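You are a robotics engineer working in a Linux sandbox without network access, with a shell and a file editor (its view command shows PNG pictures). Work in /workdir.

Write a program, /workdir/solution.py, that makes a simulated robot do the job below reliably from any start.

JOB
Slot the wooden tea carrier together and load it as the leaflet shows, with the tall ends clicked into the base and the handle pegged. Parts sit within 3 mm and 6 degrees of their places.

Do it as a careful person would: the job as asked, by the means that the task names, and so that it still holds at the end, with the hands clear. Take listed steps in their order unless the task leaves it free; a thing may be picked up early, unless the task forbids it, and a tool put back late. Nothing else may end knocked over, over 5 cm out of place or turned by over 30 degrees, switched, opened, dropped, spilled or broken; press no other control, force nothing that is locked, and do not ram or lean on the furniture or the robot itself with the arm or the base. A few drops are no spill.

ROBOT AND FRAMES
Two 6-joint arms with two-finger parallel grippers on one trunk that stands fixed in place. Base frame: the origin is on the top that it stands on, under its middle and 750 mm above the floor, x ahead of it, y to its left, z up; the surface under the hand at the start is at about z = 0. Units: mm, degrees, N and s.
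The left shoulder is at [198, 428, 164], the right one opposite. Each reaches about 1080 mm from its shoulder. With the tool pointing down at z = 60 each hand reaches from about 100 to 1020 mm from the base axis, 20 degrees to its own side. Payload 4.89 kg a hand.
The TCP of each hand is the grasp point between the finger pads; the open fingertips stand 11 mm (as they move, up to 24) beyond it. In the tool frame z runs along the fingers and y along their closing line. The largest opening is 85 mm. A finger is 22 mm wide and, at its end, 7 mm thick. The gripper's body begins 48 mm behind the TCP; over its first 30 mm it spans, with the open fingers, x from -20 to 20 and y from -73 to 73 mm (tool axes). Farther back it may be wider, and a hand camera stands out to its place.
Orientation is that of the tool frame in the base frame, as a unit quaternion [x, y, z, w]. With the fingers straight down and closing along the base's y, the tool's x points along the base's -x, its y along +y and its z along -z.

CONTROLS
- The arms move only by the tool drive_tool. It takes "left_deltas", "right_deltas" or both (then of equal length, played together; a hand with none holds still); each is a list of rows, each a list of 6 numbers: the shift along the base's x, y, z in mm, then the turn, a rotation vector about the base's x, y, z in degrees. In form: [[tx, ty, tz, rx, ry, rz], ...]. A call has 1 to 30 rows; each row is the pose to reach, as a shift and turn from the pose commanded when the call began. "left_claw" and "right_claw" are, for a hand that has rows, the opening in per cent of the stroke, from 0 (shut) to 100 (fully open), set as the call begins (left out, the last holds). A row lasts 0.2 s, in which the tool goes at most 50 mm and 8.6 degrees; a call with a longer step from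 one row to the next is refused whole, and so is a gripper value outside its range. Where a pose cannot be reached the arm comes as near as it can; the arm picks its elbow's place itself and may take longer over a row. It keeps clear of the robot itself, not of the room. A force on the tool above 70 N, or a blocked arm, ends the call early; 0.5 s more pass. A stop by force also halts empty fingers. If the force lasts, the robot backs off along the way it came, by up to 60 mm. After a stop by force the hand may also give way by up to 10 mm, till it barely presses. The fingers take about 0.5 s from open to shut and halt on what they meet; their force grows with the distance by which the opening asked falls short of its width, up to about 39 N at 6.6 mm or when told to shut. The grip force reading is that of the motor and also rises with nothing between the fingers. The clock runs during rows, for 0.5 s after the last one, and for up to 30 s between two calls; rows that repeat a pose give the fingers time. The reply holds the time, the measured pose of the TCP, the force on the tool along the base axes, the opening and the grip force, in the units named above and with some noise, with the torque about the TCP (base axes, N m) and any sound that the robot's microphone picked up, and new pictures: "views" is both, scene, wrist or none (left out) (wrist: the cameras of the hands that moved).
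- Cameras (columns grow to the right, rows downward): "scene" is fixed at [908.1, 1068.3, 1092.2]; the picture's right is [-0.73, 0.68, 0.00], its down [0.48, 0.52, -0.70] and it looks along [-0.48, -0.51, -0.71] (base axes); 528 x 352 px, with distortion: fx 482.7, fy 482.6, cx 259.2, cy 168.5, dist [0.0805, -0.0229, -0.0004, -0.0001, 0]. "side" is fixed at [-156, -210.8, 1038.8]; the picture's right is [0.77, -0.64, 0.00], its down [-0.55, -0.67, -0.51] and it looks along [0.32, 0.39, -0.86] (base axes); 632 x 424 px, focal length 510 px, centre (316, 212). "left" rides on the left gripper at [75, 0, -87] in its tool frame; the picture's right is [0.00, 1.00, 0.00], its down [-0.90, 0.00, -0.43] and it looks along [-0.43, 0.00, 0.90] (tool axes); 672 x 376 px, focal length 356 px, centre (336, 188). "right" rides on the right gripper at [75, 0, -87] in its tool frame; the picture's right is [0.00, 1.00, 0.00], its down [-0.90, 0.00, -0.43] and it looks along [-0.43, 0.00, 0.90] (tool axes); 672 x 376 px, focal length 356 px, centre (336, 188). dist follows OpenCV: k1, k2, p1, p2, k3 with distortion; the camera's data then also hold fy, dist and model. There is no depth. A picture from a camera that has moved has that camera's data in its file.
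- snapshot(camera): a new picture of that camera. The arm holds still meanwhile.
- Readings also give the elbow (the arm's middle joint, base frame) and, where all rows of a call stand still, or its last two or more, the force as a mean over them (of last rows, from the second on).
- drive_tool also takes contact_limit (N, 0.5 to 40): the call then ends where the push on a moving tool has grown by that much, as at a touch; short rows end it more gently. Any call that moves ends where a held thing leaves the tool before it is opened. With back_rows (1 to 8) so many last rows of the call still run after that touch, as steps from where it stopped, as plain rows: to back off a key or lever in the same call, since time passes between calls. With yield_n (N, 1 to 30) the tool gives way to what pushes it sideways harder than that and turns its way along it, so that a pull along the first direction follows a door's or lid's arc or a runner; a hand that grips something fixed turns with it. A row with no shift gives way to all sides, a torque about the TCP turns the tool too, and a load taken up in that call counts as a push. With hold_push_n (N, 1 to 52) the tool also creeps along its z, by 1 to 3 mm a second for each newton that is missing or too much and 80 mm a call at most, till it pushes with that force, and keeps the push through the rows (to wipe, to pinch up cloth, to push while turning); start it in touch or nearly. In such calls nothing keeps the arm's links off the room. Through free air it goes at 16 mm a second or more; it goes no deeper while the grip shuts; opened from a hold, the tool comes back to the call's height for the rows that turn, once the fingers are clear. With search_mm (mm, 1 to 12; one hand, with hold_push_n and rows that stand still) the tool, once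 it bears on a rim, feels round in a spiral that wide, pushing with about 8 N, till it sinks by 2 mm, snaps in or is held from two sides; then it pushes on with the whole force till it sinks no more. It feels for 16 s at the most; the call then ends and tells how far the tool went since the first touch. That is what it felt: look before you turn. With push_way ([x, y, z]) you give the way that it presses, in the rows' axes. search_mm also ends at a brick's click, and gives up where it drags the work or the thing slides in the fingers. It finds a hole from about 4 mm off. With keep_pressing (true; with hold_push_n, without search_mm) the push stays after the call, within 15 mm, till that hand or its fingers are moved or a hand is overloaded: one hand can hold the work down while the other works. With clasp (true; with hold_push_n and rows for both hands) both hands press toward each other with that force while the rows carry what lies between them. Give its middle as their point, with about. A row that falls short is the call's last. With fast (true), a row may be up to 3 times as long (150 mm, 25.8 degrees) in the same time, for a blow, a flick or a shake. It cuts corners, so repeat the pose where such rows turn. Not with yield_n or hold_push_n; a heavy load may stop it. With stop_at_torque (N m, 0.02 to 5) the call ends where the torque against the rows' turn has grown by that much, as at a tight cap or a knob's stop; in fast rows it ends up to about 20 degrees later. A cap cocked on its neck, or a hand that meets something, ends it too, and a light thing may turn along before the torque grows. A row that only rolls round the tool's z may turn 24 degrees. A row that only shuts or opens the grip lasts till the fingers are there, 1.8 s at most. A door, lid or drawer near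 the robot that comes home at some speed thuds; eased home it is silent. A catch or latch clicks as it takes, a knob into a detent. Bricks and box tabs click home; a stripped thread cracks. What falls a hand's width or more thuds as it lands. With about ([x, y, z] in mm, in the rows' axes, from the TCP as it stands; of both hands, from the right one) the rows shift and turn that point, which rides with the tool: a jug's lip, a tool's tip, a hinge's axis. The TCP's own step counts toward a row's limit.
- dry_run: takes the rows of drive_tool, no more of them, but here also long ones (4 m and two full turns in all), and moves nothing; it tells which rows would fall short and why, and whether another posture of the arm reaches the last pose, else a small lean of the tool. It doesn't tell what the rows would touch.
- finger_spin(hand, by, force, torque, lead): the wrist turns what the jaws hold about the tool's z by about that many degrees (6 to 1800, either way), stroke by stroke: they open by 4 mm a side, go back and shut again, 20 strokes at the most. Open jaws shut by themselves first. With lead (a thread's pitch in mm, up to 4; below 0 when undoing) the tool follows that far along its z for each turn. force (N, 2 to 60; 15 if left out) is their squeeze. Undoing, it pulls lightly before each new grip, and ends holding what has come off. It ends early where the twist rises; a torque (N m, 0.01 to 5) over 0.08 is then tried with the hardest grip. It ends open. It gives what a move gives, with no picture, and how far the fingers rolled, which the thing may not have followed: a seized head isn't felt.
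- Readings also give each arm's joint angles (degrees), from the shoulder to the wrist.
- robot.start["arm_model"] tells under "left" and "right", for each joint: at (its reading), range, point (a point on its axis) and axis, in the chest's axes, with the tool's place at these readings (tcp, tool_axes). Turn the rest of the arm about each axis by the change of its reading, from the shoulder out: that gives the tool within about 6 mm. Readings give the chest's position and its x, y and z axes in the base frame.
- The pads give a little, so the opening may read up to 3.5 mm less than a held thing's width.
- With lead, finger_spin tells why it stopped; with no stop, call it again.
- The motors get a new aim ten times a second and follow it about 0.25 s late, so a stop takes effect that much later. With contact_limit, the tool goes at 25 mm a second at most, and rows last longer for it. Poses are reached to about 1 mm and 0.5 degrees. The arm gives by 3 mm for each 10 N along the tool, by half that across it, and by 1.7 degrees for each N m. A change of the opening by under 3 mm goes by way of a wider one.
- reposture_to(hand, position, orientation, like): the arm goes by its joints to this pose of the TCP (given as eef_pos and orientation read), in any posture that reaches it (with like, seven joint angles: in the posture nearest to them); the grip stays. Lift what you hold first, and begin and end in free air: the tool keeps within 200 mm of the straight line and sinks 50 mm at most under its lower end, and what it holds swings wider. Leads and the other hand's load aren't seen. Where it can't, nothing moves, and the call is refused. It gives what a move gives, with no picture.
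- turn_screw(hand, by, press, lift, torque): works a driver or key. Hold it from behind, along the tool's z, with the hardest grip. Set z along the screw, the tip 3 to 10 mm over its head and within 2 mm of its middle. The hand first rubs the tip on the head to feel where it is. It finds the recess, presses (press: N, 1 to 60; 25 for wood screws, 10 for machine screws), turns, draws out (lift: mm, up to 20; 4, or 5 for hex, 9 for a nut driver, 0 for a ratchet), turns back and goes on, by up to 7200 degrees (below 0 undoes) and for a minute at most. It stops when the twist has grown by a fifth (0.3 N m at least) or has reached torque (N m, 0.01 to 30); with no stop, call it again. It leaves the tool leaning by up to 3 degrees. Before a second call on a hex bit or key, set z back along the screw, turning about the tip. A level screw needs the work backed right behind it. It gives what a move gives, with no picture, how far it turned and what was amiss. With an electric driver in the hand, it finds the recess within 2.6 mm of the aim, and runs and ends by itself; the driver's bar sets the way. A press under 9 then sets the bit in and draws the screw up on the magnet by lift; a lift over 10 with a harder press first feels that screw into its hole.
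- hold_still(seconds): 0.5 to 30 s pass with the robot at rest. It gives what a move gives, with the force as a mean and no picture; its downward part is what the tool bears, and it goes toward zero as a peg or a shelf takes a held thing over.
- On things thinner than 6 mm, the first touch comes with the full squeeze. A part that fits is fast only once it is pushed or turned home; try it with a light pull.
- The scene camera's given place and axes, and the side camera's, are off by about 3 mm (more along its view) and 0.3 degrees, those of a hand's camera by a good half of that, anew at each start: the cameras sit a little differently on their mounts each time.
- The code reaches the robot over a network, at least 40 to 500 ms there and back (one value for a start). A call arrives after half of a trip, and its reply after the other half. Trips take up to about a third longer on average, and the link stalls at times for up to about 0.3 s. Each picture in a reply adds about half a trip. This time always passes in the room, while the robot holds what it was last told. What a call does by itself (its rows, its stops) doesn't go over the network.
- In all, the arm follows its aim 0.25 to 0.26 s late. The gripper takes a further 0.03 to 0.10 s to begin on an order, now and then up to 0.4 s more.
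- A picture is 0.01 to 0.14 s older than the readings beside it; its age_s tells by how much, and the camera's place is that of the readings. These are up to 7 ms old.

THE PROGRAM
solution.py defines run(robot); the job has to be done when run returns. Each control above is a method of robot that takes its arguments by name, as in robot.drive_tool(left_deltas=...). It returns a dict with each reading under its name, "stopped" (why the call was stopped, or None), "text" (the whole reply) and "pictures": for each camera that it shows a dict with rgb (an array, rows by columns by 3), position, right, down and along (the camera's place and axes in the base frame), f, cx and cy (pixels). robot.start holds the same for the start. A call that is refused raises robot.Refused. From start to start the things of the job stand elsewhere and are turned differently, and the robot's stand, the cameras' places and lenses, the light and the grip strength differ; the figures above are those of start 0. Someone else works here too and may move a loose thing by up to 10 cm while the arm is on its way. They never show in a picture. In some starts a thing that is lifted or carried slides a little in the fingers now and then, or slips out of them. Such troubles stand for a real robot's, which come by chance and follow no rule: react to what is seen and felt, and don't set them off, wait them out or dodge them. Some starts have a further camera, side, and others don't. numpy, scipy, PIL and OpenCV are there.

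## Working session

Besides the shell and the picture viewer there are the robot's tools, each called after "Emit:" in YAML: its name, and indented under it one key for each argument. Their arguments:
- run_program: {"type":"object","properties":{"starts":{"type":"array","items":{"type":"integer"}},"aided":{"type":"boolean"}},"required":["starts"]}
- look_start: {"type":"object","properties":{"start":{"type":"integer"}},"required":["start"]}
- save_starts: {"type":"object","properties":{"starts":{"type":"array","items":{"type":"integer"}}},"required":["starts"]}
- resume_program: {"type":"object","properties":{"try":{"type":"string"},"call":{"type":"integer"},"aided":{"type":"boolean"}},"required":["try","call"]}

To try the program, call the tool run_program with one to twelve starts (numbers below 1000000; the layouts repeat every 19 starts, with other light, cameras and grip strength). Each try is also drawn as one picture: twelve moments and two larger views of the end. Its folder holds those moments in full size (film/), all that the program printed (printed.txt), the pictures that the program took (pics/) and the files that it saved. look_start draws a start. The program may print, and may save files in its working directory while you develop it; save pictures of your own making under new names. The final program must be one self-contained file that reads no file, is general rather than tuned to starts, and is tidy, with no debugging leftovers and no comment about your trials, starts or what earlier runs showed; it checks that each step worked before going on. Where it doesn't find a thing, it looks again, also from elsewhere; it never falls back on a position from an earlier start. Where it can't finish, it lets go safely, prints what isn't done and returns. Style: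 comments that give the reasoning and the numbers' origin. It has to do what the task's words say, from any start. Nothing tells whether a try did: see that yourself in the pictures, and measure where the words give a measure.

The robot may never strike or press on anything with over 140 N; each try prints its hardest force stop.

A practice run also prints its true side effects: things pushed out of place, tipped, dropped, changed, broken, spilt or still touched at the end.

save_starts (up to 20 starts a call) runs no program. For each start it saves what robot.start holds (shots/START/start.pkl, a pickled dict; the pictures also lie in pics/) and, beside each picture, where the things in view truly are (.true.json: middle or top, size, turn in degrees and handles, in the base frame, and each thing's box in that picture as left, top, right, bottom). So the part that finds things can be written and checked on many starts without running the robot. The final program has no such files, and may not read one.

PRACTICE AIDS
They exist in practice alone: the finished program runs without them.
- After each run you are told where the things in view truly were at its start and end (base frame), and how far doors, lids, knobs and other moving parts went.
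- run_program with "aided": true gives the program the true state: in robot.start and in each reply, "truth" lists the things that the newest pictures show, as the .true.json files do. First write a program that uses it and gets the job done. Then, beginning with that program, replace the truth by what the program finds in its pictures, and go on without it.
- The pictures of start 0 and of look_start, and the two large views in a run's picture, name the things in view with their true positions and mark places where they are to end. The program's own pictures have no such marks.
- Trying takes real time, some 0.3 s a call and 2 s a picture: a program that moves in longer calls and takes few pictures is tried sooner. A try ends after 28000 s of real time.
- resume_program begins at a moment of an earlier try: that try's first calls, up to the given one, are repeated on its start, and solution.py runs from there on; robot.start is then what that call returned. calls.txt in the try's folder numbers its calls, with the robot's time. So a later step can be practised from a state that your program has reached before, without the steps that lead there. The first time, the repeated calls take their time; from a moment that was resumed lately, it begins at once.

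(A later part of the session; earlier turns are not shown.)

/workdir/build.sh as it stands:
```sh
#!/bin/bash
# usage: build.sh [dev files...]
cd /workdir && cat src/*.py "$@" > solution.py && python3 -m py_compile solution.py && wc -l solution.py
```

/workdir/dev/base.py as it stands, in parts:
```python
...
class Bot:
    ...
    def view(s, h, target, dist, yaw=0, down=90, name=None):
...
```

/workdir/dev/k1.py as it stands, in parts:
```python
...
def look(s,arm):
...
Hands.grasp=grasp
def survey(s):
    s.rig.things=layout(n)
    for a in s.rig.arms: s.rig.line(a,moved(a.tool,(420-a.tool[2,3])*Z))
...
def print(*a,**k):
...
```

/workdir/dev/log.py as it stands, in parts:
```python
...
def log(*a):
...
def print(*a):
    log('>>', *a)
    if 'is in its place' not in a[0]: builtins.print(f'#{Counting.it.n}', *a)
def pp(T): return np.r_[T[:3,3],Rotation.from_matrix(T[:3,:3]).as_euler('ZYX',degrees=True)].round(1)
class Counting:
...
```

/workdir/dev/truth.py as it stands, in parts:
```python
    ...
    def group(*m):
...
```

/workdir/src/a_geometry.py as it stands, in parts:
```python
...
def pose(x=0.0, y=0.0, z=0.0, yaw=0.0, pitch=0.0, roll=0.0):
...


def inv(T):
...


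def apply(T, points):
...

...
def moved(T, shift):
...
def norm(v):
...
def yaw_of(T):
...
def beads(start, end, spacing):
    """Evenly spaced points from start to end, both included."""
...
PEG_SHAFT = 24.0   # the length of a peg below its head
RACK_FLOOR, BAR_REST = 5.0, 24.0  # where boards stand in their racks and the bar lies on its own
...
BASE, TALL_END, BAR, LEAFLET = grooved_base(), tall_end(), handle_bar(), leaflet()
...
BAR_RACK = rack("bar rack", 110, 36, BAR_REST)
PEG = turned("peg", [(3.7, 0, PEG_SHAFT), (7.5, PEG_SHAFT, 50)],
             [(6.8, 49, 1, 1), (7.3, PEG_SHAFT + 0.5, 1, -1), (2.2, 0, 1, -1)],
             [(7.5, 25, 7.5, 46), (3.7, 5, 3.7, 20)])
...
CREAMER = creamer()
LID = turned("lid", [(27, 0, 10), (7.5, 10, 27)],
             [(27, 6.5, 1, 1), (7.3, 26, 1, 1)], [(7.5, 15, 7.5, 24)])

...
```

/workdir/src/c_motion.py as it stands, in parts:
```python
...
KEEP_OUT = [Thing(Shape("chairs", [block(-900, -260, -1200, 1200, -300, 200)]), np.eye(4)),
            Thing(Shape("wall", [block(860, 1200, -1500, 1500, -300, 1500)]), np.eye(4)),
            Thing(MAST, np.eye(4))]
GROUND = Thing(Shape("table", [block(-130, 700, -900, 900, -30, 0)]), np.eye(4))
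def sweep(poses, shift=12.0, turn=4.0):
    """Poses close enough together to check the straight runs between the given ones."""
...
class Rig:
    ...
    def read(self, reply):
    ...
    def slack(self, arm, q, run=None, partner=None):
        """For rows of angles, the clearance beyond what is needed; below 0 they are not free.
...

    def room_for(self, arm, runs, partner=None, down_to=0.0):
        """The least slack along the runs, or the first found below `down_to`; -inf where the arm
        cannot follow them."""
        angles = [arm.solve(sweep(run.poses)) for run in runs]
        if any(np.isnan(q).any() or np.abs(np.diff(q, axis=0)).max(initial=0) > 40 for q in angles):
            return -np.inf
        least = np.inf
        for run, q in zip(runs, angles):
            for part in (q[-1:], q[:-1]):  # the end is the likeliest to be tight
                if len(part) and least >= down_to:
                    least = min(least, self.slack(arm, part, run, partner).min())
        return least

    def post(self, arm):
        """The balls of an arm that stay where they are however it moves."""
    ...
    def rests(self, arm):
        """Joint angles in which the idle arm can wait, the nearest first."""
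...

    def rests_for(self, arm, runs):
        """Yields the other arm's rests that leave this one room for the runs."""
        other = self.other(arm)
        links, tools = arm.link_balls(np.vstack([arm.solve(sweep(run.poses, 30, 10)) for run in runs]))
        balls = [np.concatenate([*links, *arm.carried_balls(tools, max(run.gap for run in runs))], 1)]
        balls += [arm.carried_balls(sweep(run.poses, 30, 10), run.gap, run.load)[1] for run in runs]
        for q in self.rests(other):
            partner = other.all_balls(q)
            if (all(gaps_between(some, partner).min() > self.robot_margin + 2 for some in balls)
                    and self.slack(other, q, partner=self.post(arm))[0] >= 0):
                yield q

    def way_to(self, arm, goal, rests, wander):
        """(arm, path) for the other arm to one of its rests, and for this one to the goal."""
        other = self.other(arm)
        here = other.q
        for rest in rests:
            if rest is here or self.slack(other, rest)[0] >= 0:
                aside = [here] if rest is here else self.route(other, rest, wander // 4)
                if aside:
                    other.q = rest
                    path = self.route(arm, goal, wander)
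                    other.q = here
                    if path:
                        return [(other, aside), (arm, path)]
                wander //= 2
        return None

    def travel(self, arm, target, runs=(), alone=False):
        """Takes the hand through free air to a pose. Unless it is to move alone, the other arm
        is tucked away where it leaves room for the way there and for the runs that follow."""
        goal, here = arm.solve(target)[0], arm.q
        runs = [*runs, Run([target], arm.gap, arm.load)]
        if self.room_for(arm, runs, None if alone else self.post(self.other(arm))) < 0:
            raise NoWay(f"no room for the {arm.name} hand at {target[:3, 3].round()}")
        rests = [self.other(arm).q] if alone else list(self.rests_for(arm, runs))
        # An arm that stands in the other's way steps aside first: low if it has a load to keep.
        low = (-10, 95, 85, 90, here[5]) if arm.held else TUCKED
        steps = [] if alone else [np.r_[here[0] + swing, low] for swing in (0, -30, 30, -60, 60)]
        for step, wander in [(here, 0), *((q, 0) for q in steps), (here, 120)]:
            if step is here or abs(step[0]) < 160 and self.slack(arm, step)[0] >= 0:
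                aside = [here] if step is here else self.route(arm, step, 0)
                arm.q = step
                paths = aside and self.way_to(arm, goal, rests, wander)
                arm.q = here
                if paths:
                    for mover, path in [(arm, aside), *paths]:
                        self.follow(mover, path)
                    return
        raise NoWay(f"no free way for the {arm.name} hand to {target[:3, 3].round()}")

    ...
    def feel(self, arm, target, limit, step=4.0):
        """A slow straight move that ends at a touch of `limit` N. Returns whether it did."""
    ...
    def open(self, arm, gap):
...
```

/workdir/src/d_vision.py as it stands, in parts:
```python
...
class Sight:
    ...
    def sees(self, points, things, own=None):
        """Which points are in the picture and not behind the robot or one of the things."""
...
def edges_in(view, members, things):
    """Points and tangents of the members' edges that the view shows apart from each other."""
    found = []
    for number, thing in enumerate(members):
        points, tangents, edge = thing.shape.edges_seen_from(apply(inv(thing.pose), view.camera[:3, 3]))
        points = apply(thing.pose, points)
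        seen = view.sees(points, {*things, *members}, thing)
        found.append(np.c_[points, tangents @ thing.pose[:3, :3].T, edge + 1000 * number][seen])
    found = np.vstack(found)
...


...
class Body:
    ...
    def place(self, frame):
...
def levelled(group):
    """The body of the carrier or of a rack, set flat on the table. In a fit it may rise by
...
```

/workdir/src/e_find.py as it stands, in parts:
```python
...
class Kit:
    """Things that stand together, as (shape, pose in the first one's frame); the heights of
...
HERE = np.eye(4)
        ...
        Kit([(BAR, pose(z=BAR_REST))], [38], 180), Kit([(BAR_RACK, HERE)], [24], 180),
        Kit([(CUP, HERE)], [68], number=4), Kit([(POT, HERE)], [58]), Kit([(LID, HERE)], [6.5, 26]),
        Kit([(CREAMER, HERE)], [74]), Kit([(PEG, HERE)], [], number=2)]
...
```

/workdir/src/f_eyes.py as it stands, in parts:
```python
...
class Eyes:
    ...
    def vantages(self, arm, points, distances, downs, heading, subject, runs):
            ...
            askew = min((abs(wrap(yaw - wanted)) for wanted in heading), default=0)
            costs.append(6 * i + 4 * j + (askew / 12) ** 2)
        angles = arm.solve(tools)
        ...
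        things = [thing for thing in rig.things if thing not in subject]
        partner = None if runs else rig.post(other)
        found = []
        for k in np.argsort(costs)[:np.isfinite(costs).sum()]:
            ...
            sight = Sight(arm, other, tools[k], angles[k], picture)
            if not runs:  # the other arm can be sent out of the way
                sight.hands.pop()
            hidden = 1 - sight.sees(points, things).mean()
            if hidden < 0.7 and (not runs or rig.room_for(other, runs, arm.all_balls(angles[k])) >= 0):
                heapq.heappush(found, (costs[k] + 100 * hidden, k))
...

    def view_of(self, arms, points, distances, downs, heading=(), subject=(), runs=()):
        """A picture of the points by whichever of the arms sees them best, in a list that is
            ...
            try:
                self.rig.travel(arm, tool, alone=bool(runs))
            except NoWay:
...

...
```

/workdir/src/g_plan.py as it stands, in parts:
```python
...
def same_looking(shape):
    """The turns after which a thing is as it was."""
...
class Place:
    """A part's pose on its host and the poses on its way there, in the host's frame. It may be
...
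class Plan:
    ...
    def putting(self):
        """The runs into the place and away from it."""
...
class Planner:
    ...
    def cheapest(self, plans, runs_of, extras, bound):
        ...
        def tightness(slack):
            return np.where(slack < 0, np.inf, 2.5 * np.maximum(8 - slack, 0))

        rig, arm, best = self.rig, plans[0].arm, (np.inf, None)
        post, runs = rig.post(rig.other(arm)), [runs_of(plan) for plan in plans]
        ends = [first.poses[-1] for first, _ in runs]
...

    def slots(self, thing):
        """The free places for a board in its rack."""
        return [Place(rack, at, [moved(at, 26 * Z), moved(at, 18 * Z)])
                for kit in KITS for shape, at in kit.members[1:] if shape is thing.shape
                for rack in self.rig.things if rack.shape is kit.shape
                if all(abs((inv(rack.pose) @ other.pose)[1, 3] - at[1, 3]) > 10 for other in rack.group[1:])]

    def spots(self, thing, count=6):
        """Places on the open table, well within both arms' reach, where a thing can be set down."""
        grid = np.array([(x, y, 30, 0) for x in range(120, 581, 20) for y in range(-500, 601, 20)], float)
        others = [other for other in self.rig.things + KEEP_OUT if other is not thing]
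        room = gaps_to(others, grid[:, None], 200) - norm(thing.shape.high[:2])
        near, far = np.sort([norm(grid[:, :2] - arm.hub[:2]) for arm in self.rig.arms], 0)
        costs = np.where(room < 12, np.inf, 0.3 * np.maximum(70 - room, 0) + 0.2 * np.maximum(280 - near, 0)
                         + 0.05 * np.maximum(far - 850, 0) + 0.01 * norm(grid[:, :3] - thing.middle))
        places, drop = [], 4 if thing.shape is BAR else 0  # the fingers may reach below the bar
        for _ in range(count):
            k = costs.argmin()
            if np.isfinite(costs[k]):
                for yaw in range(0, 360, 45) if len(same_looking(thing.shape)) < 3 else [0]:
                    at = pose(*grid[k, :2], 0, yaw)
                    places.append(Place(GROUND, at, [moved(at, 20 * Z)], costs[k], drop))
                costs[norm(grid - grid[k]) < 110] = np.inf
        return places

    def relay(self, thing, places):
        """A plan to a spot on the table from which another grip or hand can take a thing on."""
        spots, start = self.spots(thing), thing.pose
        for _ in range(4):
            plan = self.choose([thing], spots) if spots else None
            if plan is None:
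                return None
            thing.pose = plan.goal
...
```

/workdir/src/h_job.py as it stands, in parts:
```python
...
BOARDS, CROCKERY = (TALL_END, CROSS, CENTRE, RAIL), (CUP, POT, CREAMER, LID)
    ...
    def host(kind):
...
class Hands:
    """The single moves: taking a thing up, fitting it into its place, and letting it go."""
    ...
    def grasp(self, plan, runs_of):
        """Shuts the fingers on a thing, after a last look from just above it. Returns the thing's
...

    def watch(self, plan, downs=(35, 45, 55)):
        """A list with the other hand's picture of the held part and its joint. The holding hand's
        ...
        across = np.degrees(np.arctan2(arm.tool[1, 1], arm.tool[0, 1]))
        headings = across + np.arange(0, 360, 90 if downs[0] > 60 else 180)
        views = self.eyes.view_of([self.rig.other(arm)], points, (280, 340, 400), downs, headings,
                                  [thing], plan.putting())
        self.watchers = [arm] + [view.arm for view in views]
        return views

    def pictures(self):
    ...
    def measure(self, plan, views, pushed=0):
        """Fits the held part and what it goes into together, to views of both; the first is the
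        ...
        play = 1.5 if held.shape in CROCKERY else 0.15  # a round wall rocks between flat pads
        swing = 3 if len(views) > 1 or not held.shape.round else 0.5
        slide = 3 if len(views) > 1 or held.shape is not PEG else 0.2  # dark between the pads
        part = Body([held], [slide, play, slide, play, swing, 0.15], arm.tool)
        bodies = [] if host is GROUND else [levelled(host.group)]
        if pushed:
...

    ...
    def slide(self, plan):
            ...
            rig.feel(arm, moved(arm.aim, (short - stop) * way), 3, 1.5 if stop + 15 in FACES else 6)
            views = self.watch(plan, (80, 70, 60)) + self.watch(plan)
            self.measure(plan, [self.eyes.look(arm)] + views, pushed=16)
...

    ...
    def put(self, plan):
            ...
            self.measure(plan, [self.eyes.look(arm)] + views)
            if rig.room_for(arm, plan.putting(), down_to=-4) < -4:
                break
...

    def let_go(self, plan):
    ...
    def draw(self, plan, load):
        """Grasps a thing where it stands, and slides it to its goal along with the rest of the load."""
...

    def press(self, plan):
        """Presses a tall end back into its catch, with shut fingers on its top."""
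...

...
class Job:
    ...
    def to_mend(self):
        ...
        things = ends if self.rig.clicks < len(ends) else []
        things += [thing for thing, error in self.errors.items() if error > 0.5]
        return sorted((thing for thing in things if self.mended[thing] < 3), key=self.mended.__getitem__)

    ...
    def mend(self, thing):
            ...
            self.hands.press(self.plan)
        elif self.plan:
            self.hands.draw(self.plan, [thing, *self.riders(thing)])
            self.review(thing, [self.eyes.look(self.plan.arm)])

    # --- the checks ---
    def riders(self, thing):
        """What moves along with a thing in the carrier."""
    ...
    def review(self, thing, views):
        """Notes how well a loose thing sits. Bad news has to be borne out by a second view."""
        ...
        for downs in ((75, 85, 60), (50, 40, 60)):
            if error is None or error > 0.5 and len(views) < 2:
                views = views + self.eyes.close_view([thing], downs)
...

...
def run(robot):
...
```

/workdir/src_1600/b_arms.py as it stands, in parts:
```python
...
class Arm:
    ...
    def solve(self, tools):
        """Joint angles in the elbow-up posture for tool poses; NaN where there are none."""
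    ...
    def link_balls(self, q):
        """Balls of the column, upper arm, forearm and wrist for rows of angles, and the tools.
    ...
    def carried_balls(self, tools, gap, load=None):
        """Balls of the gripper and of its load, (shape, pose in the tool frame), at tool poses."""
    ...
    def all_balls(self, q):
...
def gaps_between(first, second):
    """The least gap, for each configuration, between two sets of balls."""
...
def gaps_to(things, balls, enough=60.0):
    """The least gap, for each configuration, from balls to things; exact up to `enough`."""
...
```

```bash
cd /workdir && rm -rf src_1700 && cp -r src src_1700 && cat > /tmp/ed.py <<'E'
import sys
def sub(f, a, b, n=1):
    p='/workdir/src/'+f if not f.startswith('/') else f; s=open(p).read()
    assert s.count(a)>=1, (f,'missing',a[:60])
    assert n!=1 or s.count(a)==1, (f,'not unique',a[:60])
    open(p,'w').write(s.replace(a,b))
def cut(f, a, b, new):
    "replace from a up to (not including) b"
    p='/workdir/src/'+f if not f.startswith('/') else f; s=open(p).read()
    assert s.count(a)==1, (f,'start',s.count(a),a[:60])
    i=s.index(a); j=s.index(b,i+1) if b else len(s)
    open(p,'w').write(s[:i]+new+s[j:])
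E
cp /tmp/ed.py dev/ed.py; cat > /tmp/e1.py <<'E'
exec(open('/workdir/dev/ed.py').read())
sub('a_geometry.py','''[(27, 6.5, 1, 1), (7.3, 26, 1, 1)], [(7.5, 15, 7.5, 24)])''','''[(26.8, 10, 1, 1), (27, 7, 1, -1), (7.3, 26, 1, 1)], [(7.5, 15, 7.5, 24)])''')
sub('e_find.py','Kit([(LID, HERE)], [6.5, 26])','Kit([(LID, HERE)], [10, 26])')
sub('d_vision.py','''        points = apply(thing.pose, points)
        seen = view.sees(points, {*things, *members}, thing)
''','''        # A peg's shaft is dark, and does not show against the table.
        seen = (points[:, 2] > PEG_SHAFT) | (thing.shape is not PEG or thing.pose[2, 3] > 60)
        points = apply(thing.pose, points)
        seen &= view.sees(points, {*things, *members}, thing)
''')
cut('c_motion.py','    def rests_for(self, arm, runs):','    def way_to(','''    def clear_of(self, arm, runs):
        """A test of whether the other arm, at given angles, leaves this one room for the runs."""
        links, tools = arm.link_balls(np.vstack([arm.solve(sweep(run.poses, 30, 10)) for run in runs]))
        balls = [np.concatenate([*links, *arm.carried_balls(tools, max(run.gap for run in runs))], 1)]
        balls += [arm.carried_balls(sweep(run.poses, 30, 10), run.gap, run.load)[1] for run in runs]

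        def clear(q):
            partner = self.other(arm).all_balls(q)
            return all(gaps_between(some, partner).min() > self.robot_margin + 2 for some in balls)

        return clear

    def rests_for(self, arm, runs):
        """Yields the other arm's rests that leave this one room for the runs."""
        other, clear = self.other(arm), self.clear_of(arm, runs)
        for q in self.rests(other):
            if clear(q) and self.slack(other, q, partner=self.post(arm))[0] >= 0:
                yield q

''')
sub('f_eyes.py','''        partner = None if runs else rig.post(other)
        found = []''','''        partner = None if other.held else rig.post(other)  # an empty arm can be sent away
        clear, found = runs and rig.clear_of(other, runs), []''')
sub('f_eyes.py','''            if not runs:  # the other arm can be sent out of the way
''','''            if not other.held:
''')
sub('f_eyes.py','(not runs or rig.room_for(other, runs, arm.all_balls(angles[k])) >= 0)','(not runs or clear(angles[k]))')
sub('f_eyes.py','self.rig.travel(arm, tool, alone=bool(runs))','self.rig.travel(arm, tool, alone=bool(self.rig.other(arm).held))')
sub('g_plan.py','''            return np.where(slack < 0, np.inf, 2.5 * np.maximum(8 - slack, 0))

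        rig, arm, best = self.rig, plans[0].arm, (np.inf, None)
''','''            return np.where(slack < rig.least_slack(arm), np.inf, 2.5 * np.maximum(8 - slack, 0))

        rig, arm, best = self.rig, plans[0].arm, (np.inf, None)
''')
sub('c_motion.py','''    def room_for(self, arm, runs, partner=None, down_to=0.0):
        """The least slack along the runs, or the first found below `down_to`; -inf where the arm
        cannot follow them."""
''','''    def least_slack(self, arm):
        """A plan that was free for a thing on the table has to hold when it sits a little
        differently in the hand; the last part of its way is made by feel."""
        return -4.0 if arm.held else 0.0

    def room_for(self, arm, runs, partner=None):
        """The least slack along the runs, or the first found to be too little; -inf where the arm
        cannot follow them."""
''')
sub('c_motion.py','if len(part) and least >= down_to:','if len(part) and least >= self.least_slack(arm):')
sub('c_motion.py','''        if self.room_for(arm, runs, None if alone else self.post(self.other(arm))) < 0:''','''        if self.room_for(arm, runs, None if alone else self.post(self.other(arm))) < self.least_slack(arm):''')
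sub('h_job.py','if rig.room_for(arm, plan.putting(), down_to=-4) < -4:','if rig.room_for(arm, plan.putting()) < rig.least_slack(arm):')
cut('g_plan.py','    def slots(self, thing):','    def relay(','''    def slots(self, thing):
        """The free places for a board or the bar on its rack."""
        if thing.shape is BAR:
            return [Place(rack, pose(z=BAR_REST), [pose(z=BAR_REST + 20)])
                    for rack in self.rig.things if rack.shape is BAR_RACK]
        return [Place(rack, at, [moved(at, 26 * Z), moved(at, 18 * Z)])
                for kit in KITS for shape, at in kit.members[1:] if shape is thing.shape
                for rack in self.rig.things if rack.shape is kit.shape
                if all(abs((inv(rack.pose) @ other.pose)[1, 3] - at[1, 3]) > 10 for other in rack.group[1:])]

    def spots(self, thing, count=8):
        """Places on the open table, well within both arms' reach, where a thing can be set down."""
        shape, others = thing.shape, [other for other in self.rig.things + KEEP_OUT if other is not thing]
        grid = np.array([(x, y, 0) for x in range(120, 581, 20) for y in range(-500, 601, 20)], float)
        near, far = np.sort([norm(grid[:, :2] - arm.hub[:2]) for arm in self.rig.arms], 0)
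        reach = 0.2 * np.maximum(280 - near, 0) + 0.05 * np.maximum(far - 850, 0) + 0.01 * norm(grid - thing.middle)
        width = shape.high[1]
        spine = beads((width - shape.high[0], 0, 15), (shape.high[0] - width, 0, 15), 30)
        places, drop = [], 4 if shape is BAR else 0  # the fingers may reach below the bar
        for yaw in range(0, 360, 45) if len(same_looking(shape)) < 3 else [0]:
            balls = np.insert(grid[:, None] + apply(pose(yaw=yaw), spine), 3, width, 2)
            room = gaps_to(others, balls, 80)
            costs = np.where(room < 12, np.inf, 0.3 * np.maximum(70 - room, 0) + reach)
            for _ in range(count):
                k = costs.argmin()
                if np.isfinite(costs[k]):
                    at = pose(*grid[k], yaw)
                    places.append(Place(GROUND, at, [moved(at, 20 * Z)], costs[k], drop))
                    costs[norm(grid - grid[k]) < 110] = np.inf
        return places

''')
sub('h_job.py','''        views = self.eyes.view_of([self.rig.other(arm)], points, (280, 340, 400), downs, headings,
                                  [thing], plan.putting())
        self.watchers = [arm] + [view.arm for view in views]
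        return views
''','''        views = self.eyes.view_of([self.rig.other(arm)], points, (280, 340, 400, 470), downs, headings,
                                  [thing], plan.putting())
        self.watchers = [arm] + [view.arm for view in views]
        return views
''')
sub('h_job.py','''        swing = 3 if len(views) > 1 or not held.shape.round else 0.5
''','''        swing = 3 if len(views) > 1 or held.shape in BOARDS else 0.5
''')
sub('h_job.py','''bodies = [] if host is GROUND else [levelled(host.group)]''','''bodies = [] if host is GROUND else [levelled([thing for thing in host.group if thing is not held])]''')
sub('h_job.py','''    def press(self, plan):''','''    def centre(self, plan):
        """Slides a piece of crockery to the middle of its place. It shifts as the pads shut on it,
        so it is watched meanwhile."""
        rig, arm, thing = self.rig, plan.arm, plan.thing
        arm.grip, arm.held = self.grasp(plan, plan.putting), thing
        try:
            self.watch(plan)
            for _ in range(3):
                self.measure(plan, self.pictures())
                off = inv(thing.pose) @ plan.goal
                turn = yaw_of(off) if thing.shape is CREAMER else 0
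                if norm(off[:2, 3]) < 0.7 and abs(turn) < 1.5:
                    break
                target = moved(thing.pose @ pose(yaw=turn), (plan.goal - thing.pose)[:3, 3] * (1, 1, 0))
                rig.feel(arm, target @ inv(thing.pose) @ arm.aim, 6, 2)
        finally:
            self.let_go(plan)

    def press(self, plan):''')
sub('h_job.py','''        elif self.plan:
            self.hands.draw(self.plan, [thing, *self.riders(thing)])
            self.review(thing, [self.eyes.look(self.plan.arm)])
''','''        elif self.plan and thing.shape is BAR:
            self.hands.draw(self.plan, [thing, *self.riders(thing)])
            self.review(thing, [self.eyes.look(self.plan.arm)])
        elif self.plan:
            self.hands.centre(self.plan)
            self.review(thing, self.hands.pictures())
''')
sub('h_job.py','if error > 0.5]','if error > 0.55]')
sub('h_job.py','error > 0.5 and len(views) < 2','error > 0.55 and len(views) < 2')
sub('/workdir/dev/log.py','''    if 'is in its place' not in a[0]: builtins.print(f'#{Counting.it.n}', *a)''','''    if 'is in its place' not in a[0] and SAID.get(a[0][:40], 0) < 2: builtins.print(f'#{Counting.it.n}', a[0][:110])
    SAID[a[0][:40]] = SAID.get(a[0][:40], 0) + 1
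SAID = {}''')
E
python3 /tmp/e1.py && cat dev/fake.py && cat >> dev/k1.py <<'E'
E
python3 - <<'E'
exec(open('/workdir/dev/ed.py').read())
sub('/workdir/dev/k1.py','def survey(s):','''_watch=Hands.watch
def watch(s,plan,*a):
    v=_watch(s,plan,*a)
    if not v: out.append('(noview%s)'%('T' if a else ''))
    return v
Hands.watch=watch
def survey(s):''')
E
(OMP_NUM_THREADS=1 timeout 500 python3 dev/k1.py 0 1 2 3 4 5 6 > /tmp/k_a.txt 2>&1 &) ; OMP_NUM_THREADS=1 timeout 500 python3 dev/k1.py 7 9 11 12 14 16 18; cat /tmp/k_a.txt
```

```text
class KinRobot:
    "kinematic stand-in: rows are reached exactly; pictures are blank"
    class Refused(Exception): pass
    def __init__(s,n):
        s.start=load(f'/workdir/shots/{n}/start.pkl'); s.rig=Rig(s); s.state=dict(s.start); s.n=s.calls=0; s.rows=0; s.pics=0
    def drive_tool(s,**k):
        s.calls+=1
        for a in s.rig.arms:
            rows=k.get(a.name+'_deltas')
            if rows:
                R=np.array([[0]*6]+rows); d=np.array([delta(twist(p),twist(q)) for p,q in zip(R,R[1:])])
                assert len(rows)<=30 and norm(d[:,:3]).max()<=50 and norm(d[:,3:]).max()<=8.6,(len(rows),norm(d[:,:3]).max(),norm(d[:,3:]).max())
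                s.rows+=len(rows)
                T=twist(np.array(rows[-1])); T[:3,:3]=T[:3,:3]@a.aim[:3,:3]; T[:3,3]+=a.aim[:3,3]; a.aim=T
                q=a.solve(T)[0]; assert not np.isnan(q[0]),T
                s.state[a.name+'_eef_pos']=T[:3,3].tolist(); s.state[a.name+'_orientation']=Rotation.from_matrix(T[:3,:3]).as_quat(); s.state[a.name+'_joint angles']=np.insert(q,2,0)
                if a.name+'_claw' in k: s.state[a.name+'_finger_gap']=k[a.name+'_claw']*.85 or s.width
        return dict(s.state,stopped=None,text='')
    def snapshot(s,camera):
        s.pics+=1
        a=[a for a in s.rig.arms if a.name==camera][0]; C=a.aim@a.lens
        return dict(pictures={camera:dict(s.start['pictures'][camera],right=C[:3,0],down=C[:3,1],along=C[:3,2],position=C[:3,3])})
7 41s calls 262 rows 1859 pics 106 tal:l tal:l cro:l cro:l cen:r sid:r sid:r han:l peg:l peg:l cup:r15 cup:r cup:r cup:r sug:r15 cre:l lid:r
9 73s calls 279 rows 2200 pics 106 tal:r tal:l cro:l cro:l cen:r sid:r sid:r han:l peg:l peg:l cup:r15 cup:r15 cup:r15 cup:r sug:r15 cre:l lid:r
11 40s calls 272 rows 1966 pics 108 tal:r tal:r>[-87.  33. -25.] tal:l cro:l cro:l cen:r sid:r sid:r han:l (noviewT) peg:l peg:l45 cup:r15 cup:r cup:r cup:r sug:r15 cre:l lid:r
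12 42s calls 263 rows 1877 pics 106 tal:l tal:l cro:l cro:l cen:r sid:r sid:r han:l peg:l peg:r cup:r15 cup:r15 cup:r cup:r sug:r15 cre:r lid:r15
14 59s calls 268 rows 2001 pics 106 tal:r tal:l cro:l cro:l cen:r sid:r sid:r han:l peg:r peg:r15 cup:r15 cup:r15 cup:l15 cup:l sug:l15 cre:l lid:l15
16 43s calls 283 rows 2151 pics 109 tal:r tal:r>[13.  7.  0.] tal:l15 cro:r cro:l15 cen:l sid:l sid:r han:l peg:l peg:r cup:r15 cup:r15 cup:r cup:l15 sug:l15 cre:l lid:l
18 46s calls 266 rows 1893 pics 105 tal:r tal:l cro:l cro:l cen:r sid:r sid:r han:l (noviewT) peg:l peg:r cup:r15 cup:r15 cup:r cup:r sug:r15 cre:r lid:r
0 40s calls 261 rows 1866 pics 106 tal:l tal:l cro:l cro:l cen:r sid:r sid:r han:l peg:l peg:r15 cup:r15 cup:r15 cup:r cup:r sug:r15 cre:l lid:l30
1 34s calls 259 rows 1720 pics 105 tal:l tal:l cro:l cro:l cen:r sid:r sid:r han:r (noviewT) peg:r peg:r15 cup:r15 cup:r15 cup:r15 cup:r15 sug:r15 cre:r15 lid:l
2 39s calls 264 rows 1964 pics 106 tal:r tal:l cro:l cro:l cen:r sid:r sid:r han:l15 peg:l peg:r15 cup:r15 cup:r cup:r15 cup:l15 sug:l15 cre:r lid:r
3 44s calls 265 rows 1876 pics 106 tal:r tal:l cro:l cro:l cen:r sid:r sid:r han:l peg:l peg:r cup:r15 cup:r15 cup:r cup:r sug:r15 cre:r lid:r
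4 43s calls 260 rows 1809 pics 106 tal:r tal:l cro:l cro:l cen:r sid:r sid:r han:l peg:l peg:l cup:r15 cup:r15 cup:r15 cup:r sug:r15 cre:l lid:r
5 70s calls 277 rows 1861 pics 110 tal:l tal:l cro:l cro:l cen:r sid:r sid:r han:l peg:r peg:r cup:l15 cup:l15 cup:l15 cup:l15 sug:r45>T sug:r15 cre:r lid:r15
6 44s calls 262 rows 1846 pics 106 tal:l tal:l cro:l cro:l cen:r sid:r sid:r han:l peg:l peg:l cup:l15 cup:l15 cup:l15 cup:l sug:r15 cre:l30 lid:r
```

```bash
cd /workdir && cat > /tmp/e1.py <<'E'
exec(open('/workdir/dev/ed.py').read())
sub('f_eyes.py','costs.append(6 * i + 4 * j + (askew / 12) ** 2)','costs.append(6 * i + 4 * j + (askew * np.cos(np.radians(down)) / 10) ** 2)')
sub('h_job.py','def watch(self, plan, downs=(35, 45, 55)):','def watch(self, plan, from_above=False):')
sub('h_job.py','''        headings = across + np.arange(0, 360, 90 if downs[0] > 60 else 180)
''','''        downs, headings = ((80, 70, 60, 45), (90, 270)) if from_above else ((35, 45, 55), (0, 180))
''')
sub('h_job.py','''(280, 340, 400, 470), downs, headings,
                                  [thing], plan.putting())''','''(280, 340, 400, 470), downs,
                                  across + np.array(headings), [thing], plan.putting())''')
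sub('h_job.py','self.watch(plan, (80, 70, 60))','self.watch(plan, from_above=True)',2)
sub('/workdir/dev/k1.py','''def watch(s,plan,*a):
    v=_watch(s,plan,*a)''','''def watch(s,plan,**a):
    v=_watch(s,plan,**a)
    if v and a: out.append('(T%s)'%(inv(plan.thing.pose)@v[0].camera)[:3,3].round())''')
E
python3 /tmp/e1.py; (OMP_NUM_THREADS=1 timeout 500 python3 dev/k1.py 1 0 > /tmp/k_a.txt 2>&1 &) ; OMP_NUM_THREADS=1 timeout 500 python3 dev/k1.py 11 18 | cut -c1-200; cut -c1-200 /tmp/k_a.txt; python3 dev/map.py 8 10 13 17; cat dev/map.py
```

```text
11 38s calls 272 rows 1966 pics 108 tal:r tal:r>[-87.  33. -25.] tal:l cro:l cro:l cen:r sid:r sid:r han:l (noviewT) peg:l peg:l45 cup:r15 cup:r cup:r cup:r sug:r15 cre:l lid:r
18 40s calls 266 rows 1856 pics 106 tal:r tal:l cro:l cro:l cen:r sid:r sid:r han:l (T[-36. 288. 312.]) peg:l peg:r cup:r15 cup:r15 cup:r cup:r sug:r15 cre:r lid:r
1 38s calls 260 rows 1721 pics 106 tal:l tal:l cro:l cro:l cen:r sid:r sid:r han:r (T[ -38. -287.  312.]) peg:r peg:r15 cup:r15 cup:r15 cup:r15 cup:r15 sug:r15 cre:r15 lid:l
0 38s calls 261 rows 1866 pics 106 tal:l tal:l cro:l cro:l cen:r sid:r sid:r han:l (T[ 133. -235.  387.]) peg:l peg:r15 cup:r15 cup:r15 cup:r cup:r sug:r15 cre:l lid:l30
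exec(open('/workdir/dev/vt.py').read())
def top_map(things,s=.42,title='',balls=()):
    W,H=int(1500*s),int(900*s); im=np.full((H,W,3),255,np.uint8)
    def P(p): p=np.atleast_2d(p); return np.c_[(850-p[:,1])*s,(720-p[:,0])*s].round().astype(np.int32)
    for t in things+[KEEP_OUT[2]]:
        for so in t.shape.solids[:1 if t.shape is MAST else 9]:
            cv2.polylines(im,[cv2.convexHull(P(apply(t.pose,so.corners)))],True,{TALL_END:(0,0,255),PEG:(0,0,255),BAR:(0,140,0),POT:(255,0,0),LID:(255,100,0),CREAMER:(255,0,255)}.get(t.shape,(0,0,0)))
        if t.shape is CREAMER: cv2.line(im,tuple(P(t.middle)[0]),tuple(P(apply(t.pose,(40,0,0)))[0]),(255,0,255))
        if t.shape in (PEG,LID,POT): cv2.putText(im,t.name[:3],tuple(P(t.middle)[0]+(8,0)),0,.35,(0,0,0))
    for y in (-420,420):
        cv2.circle(im,tuple(P([60,y])[0]),int(77*s),(128,128,128),-1); cv2.circle(im,tuple(P([60,y])[0]),int(205*s),(200,200,200))
    for b in balls: cv2.circle(im,tuple(P(b)[0]),int(b[3]*s),(0,160,255))
    cv2.putText(im,title,(5,20),0,.7,(0,0,0)); cv2.rectangle(im,(0,0),(W-1,H-1),(0,0,0)); return im
if __name__=='__main__' and len(sys.argv)>1: sheet([top_map(layout(int(n)),title=n) for n in sys.argv[1:]],'a',1920)
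```

View /workdir/v/a.png

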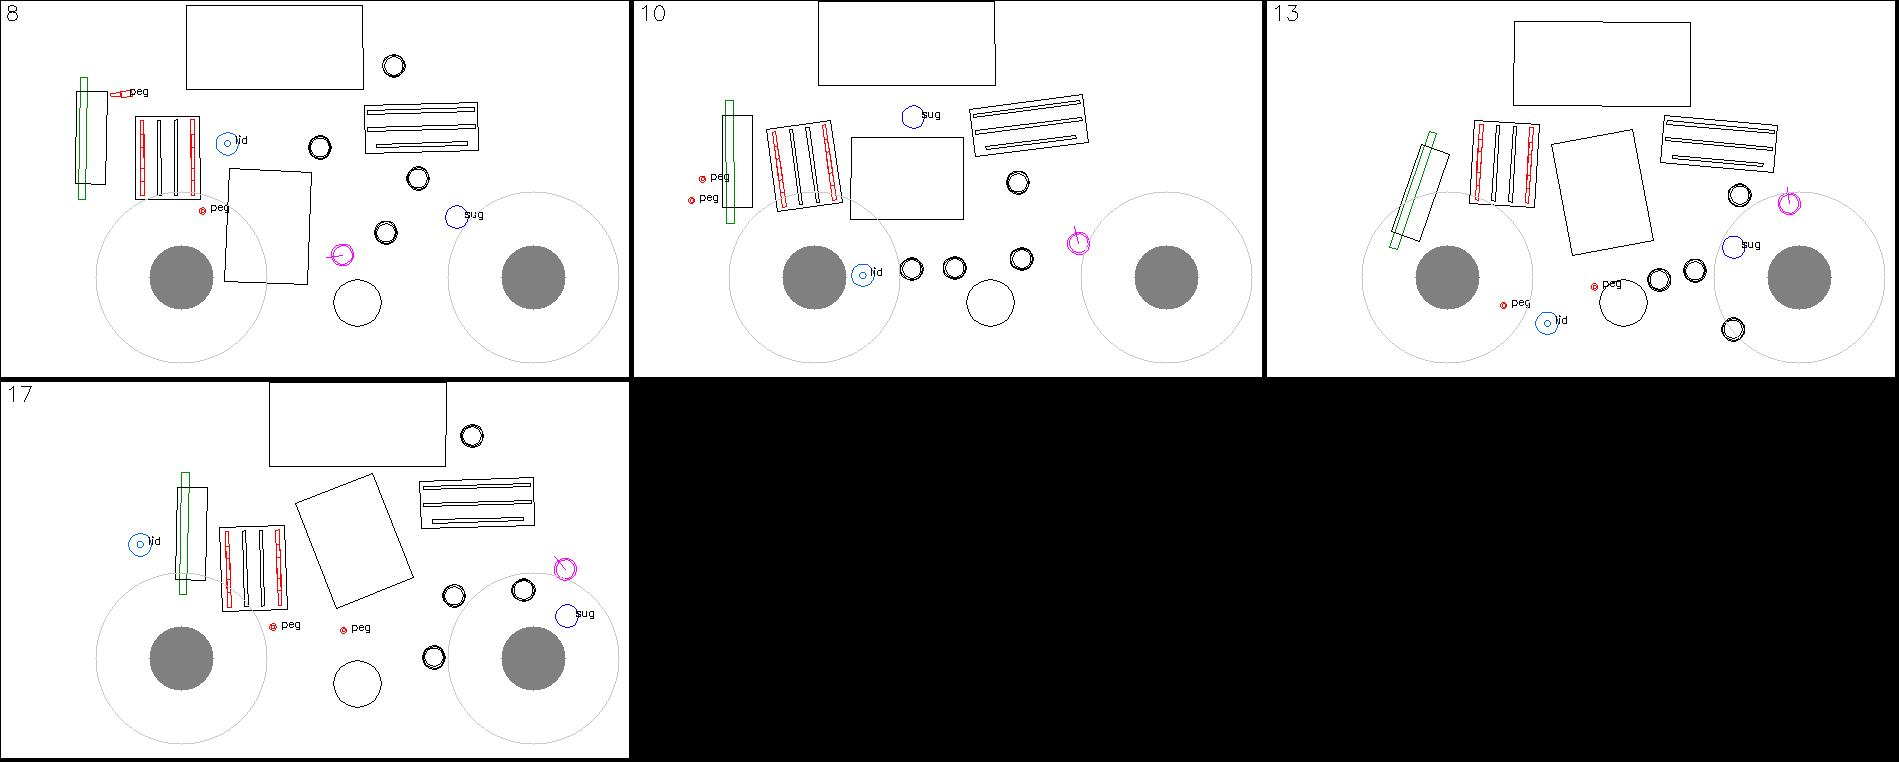

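```bash
cd /workdir && ./build.sh dev/log.py
```

```text
2651 solution.py
```

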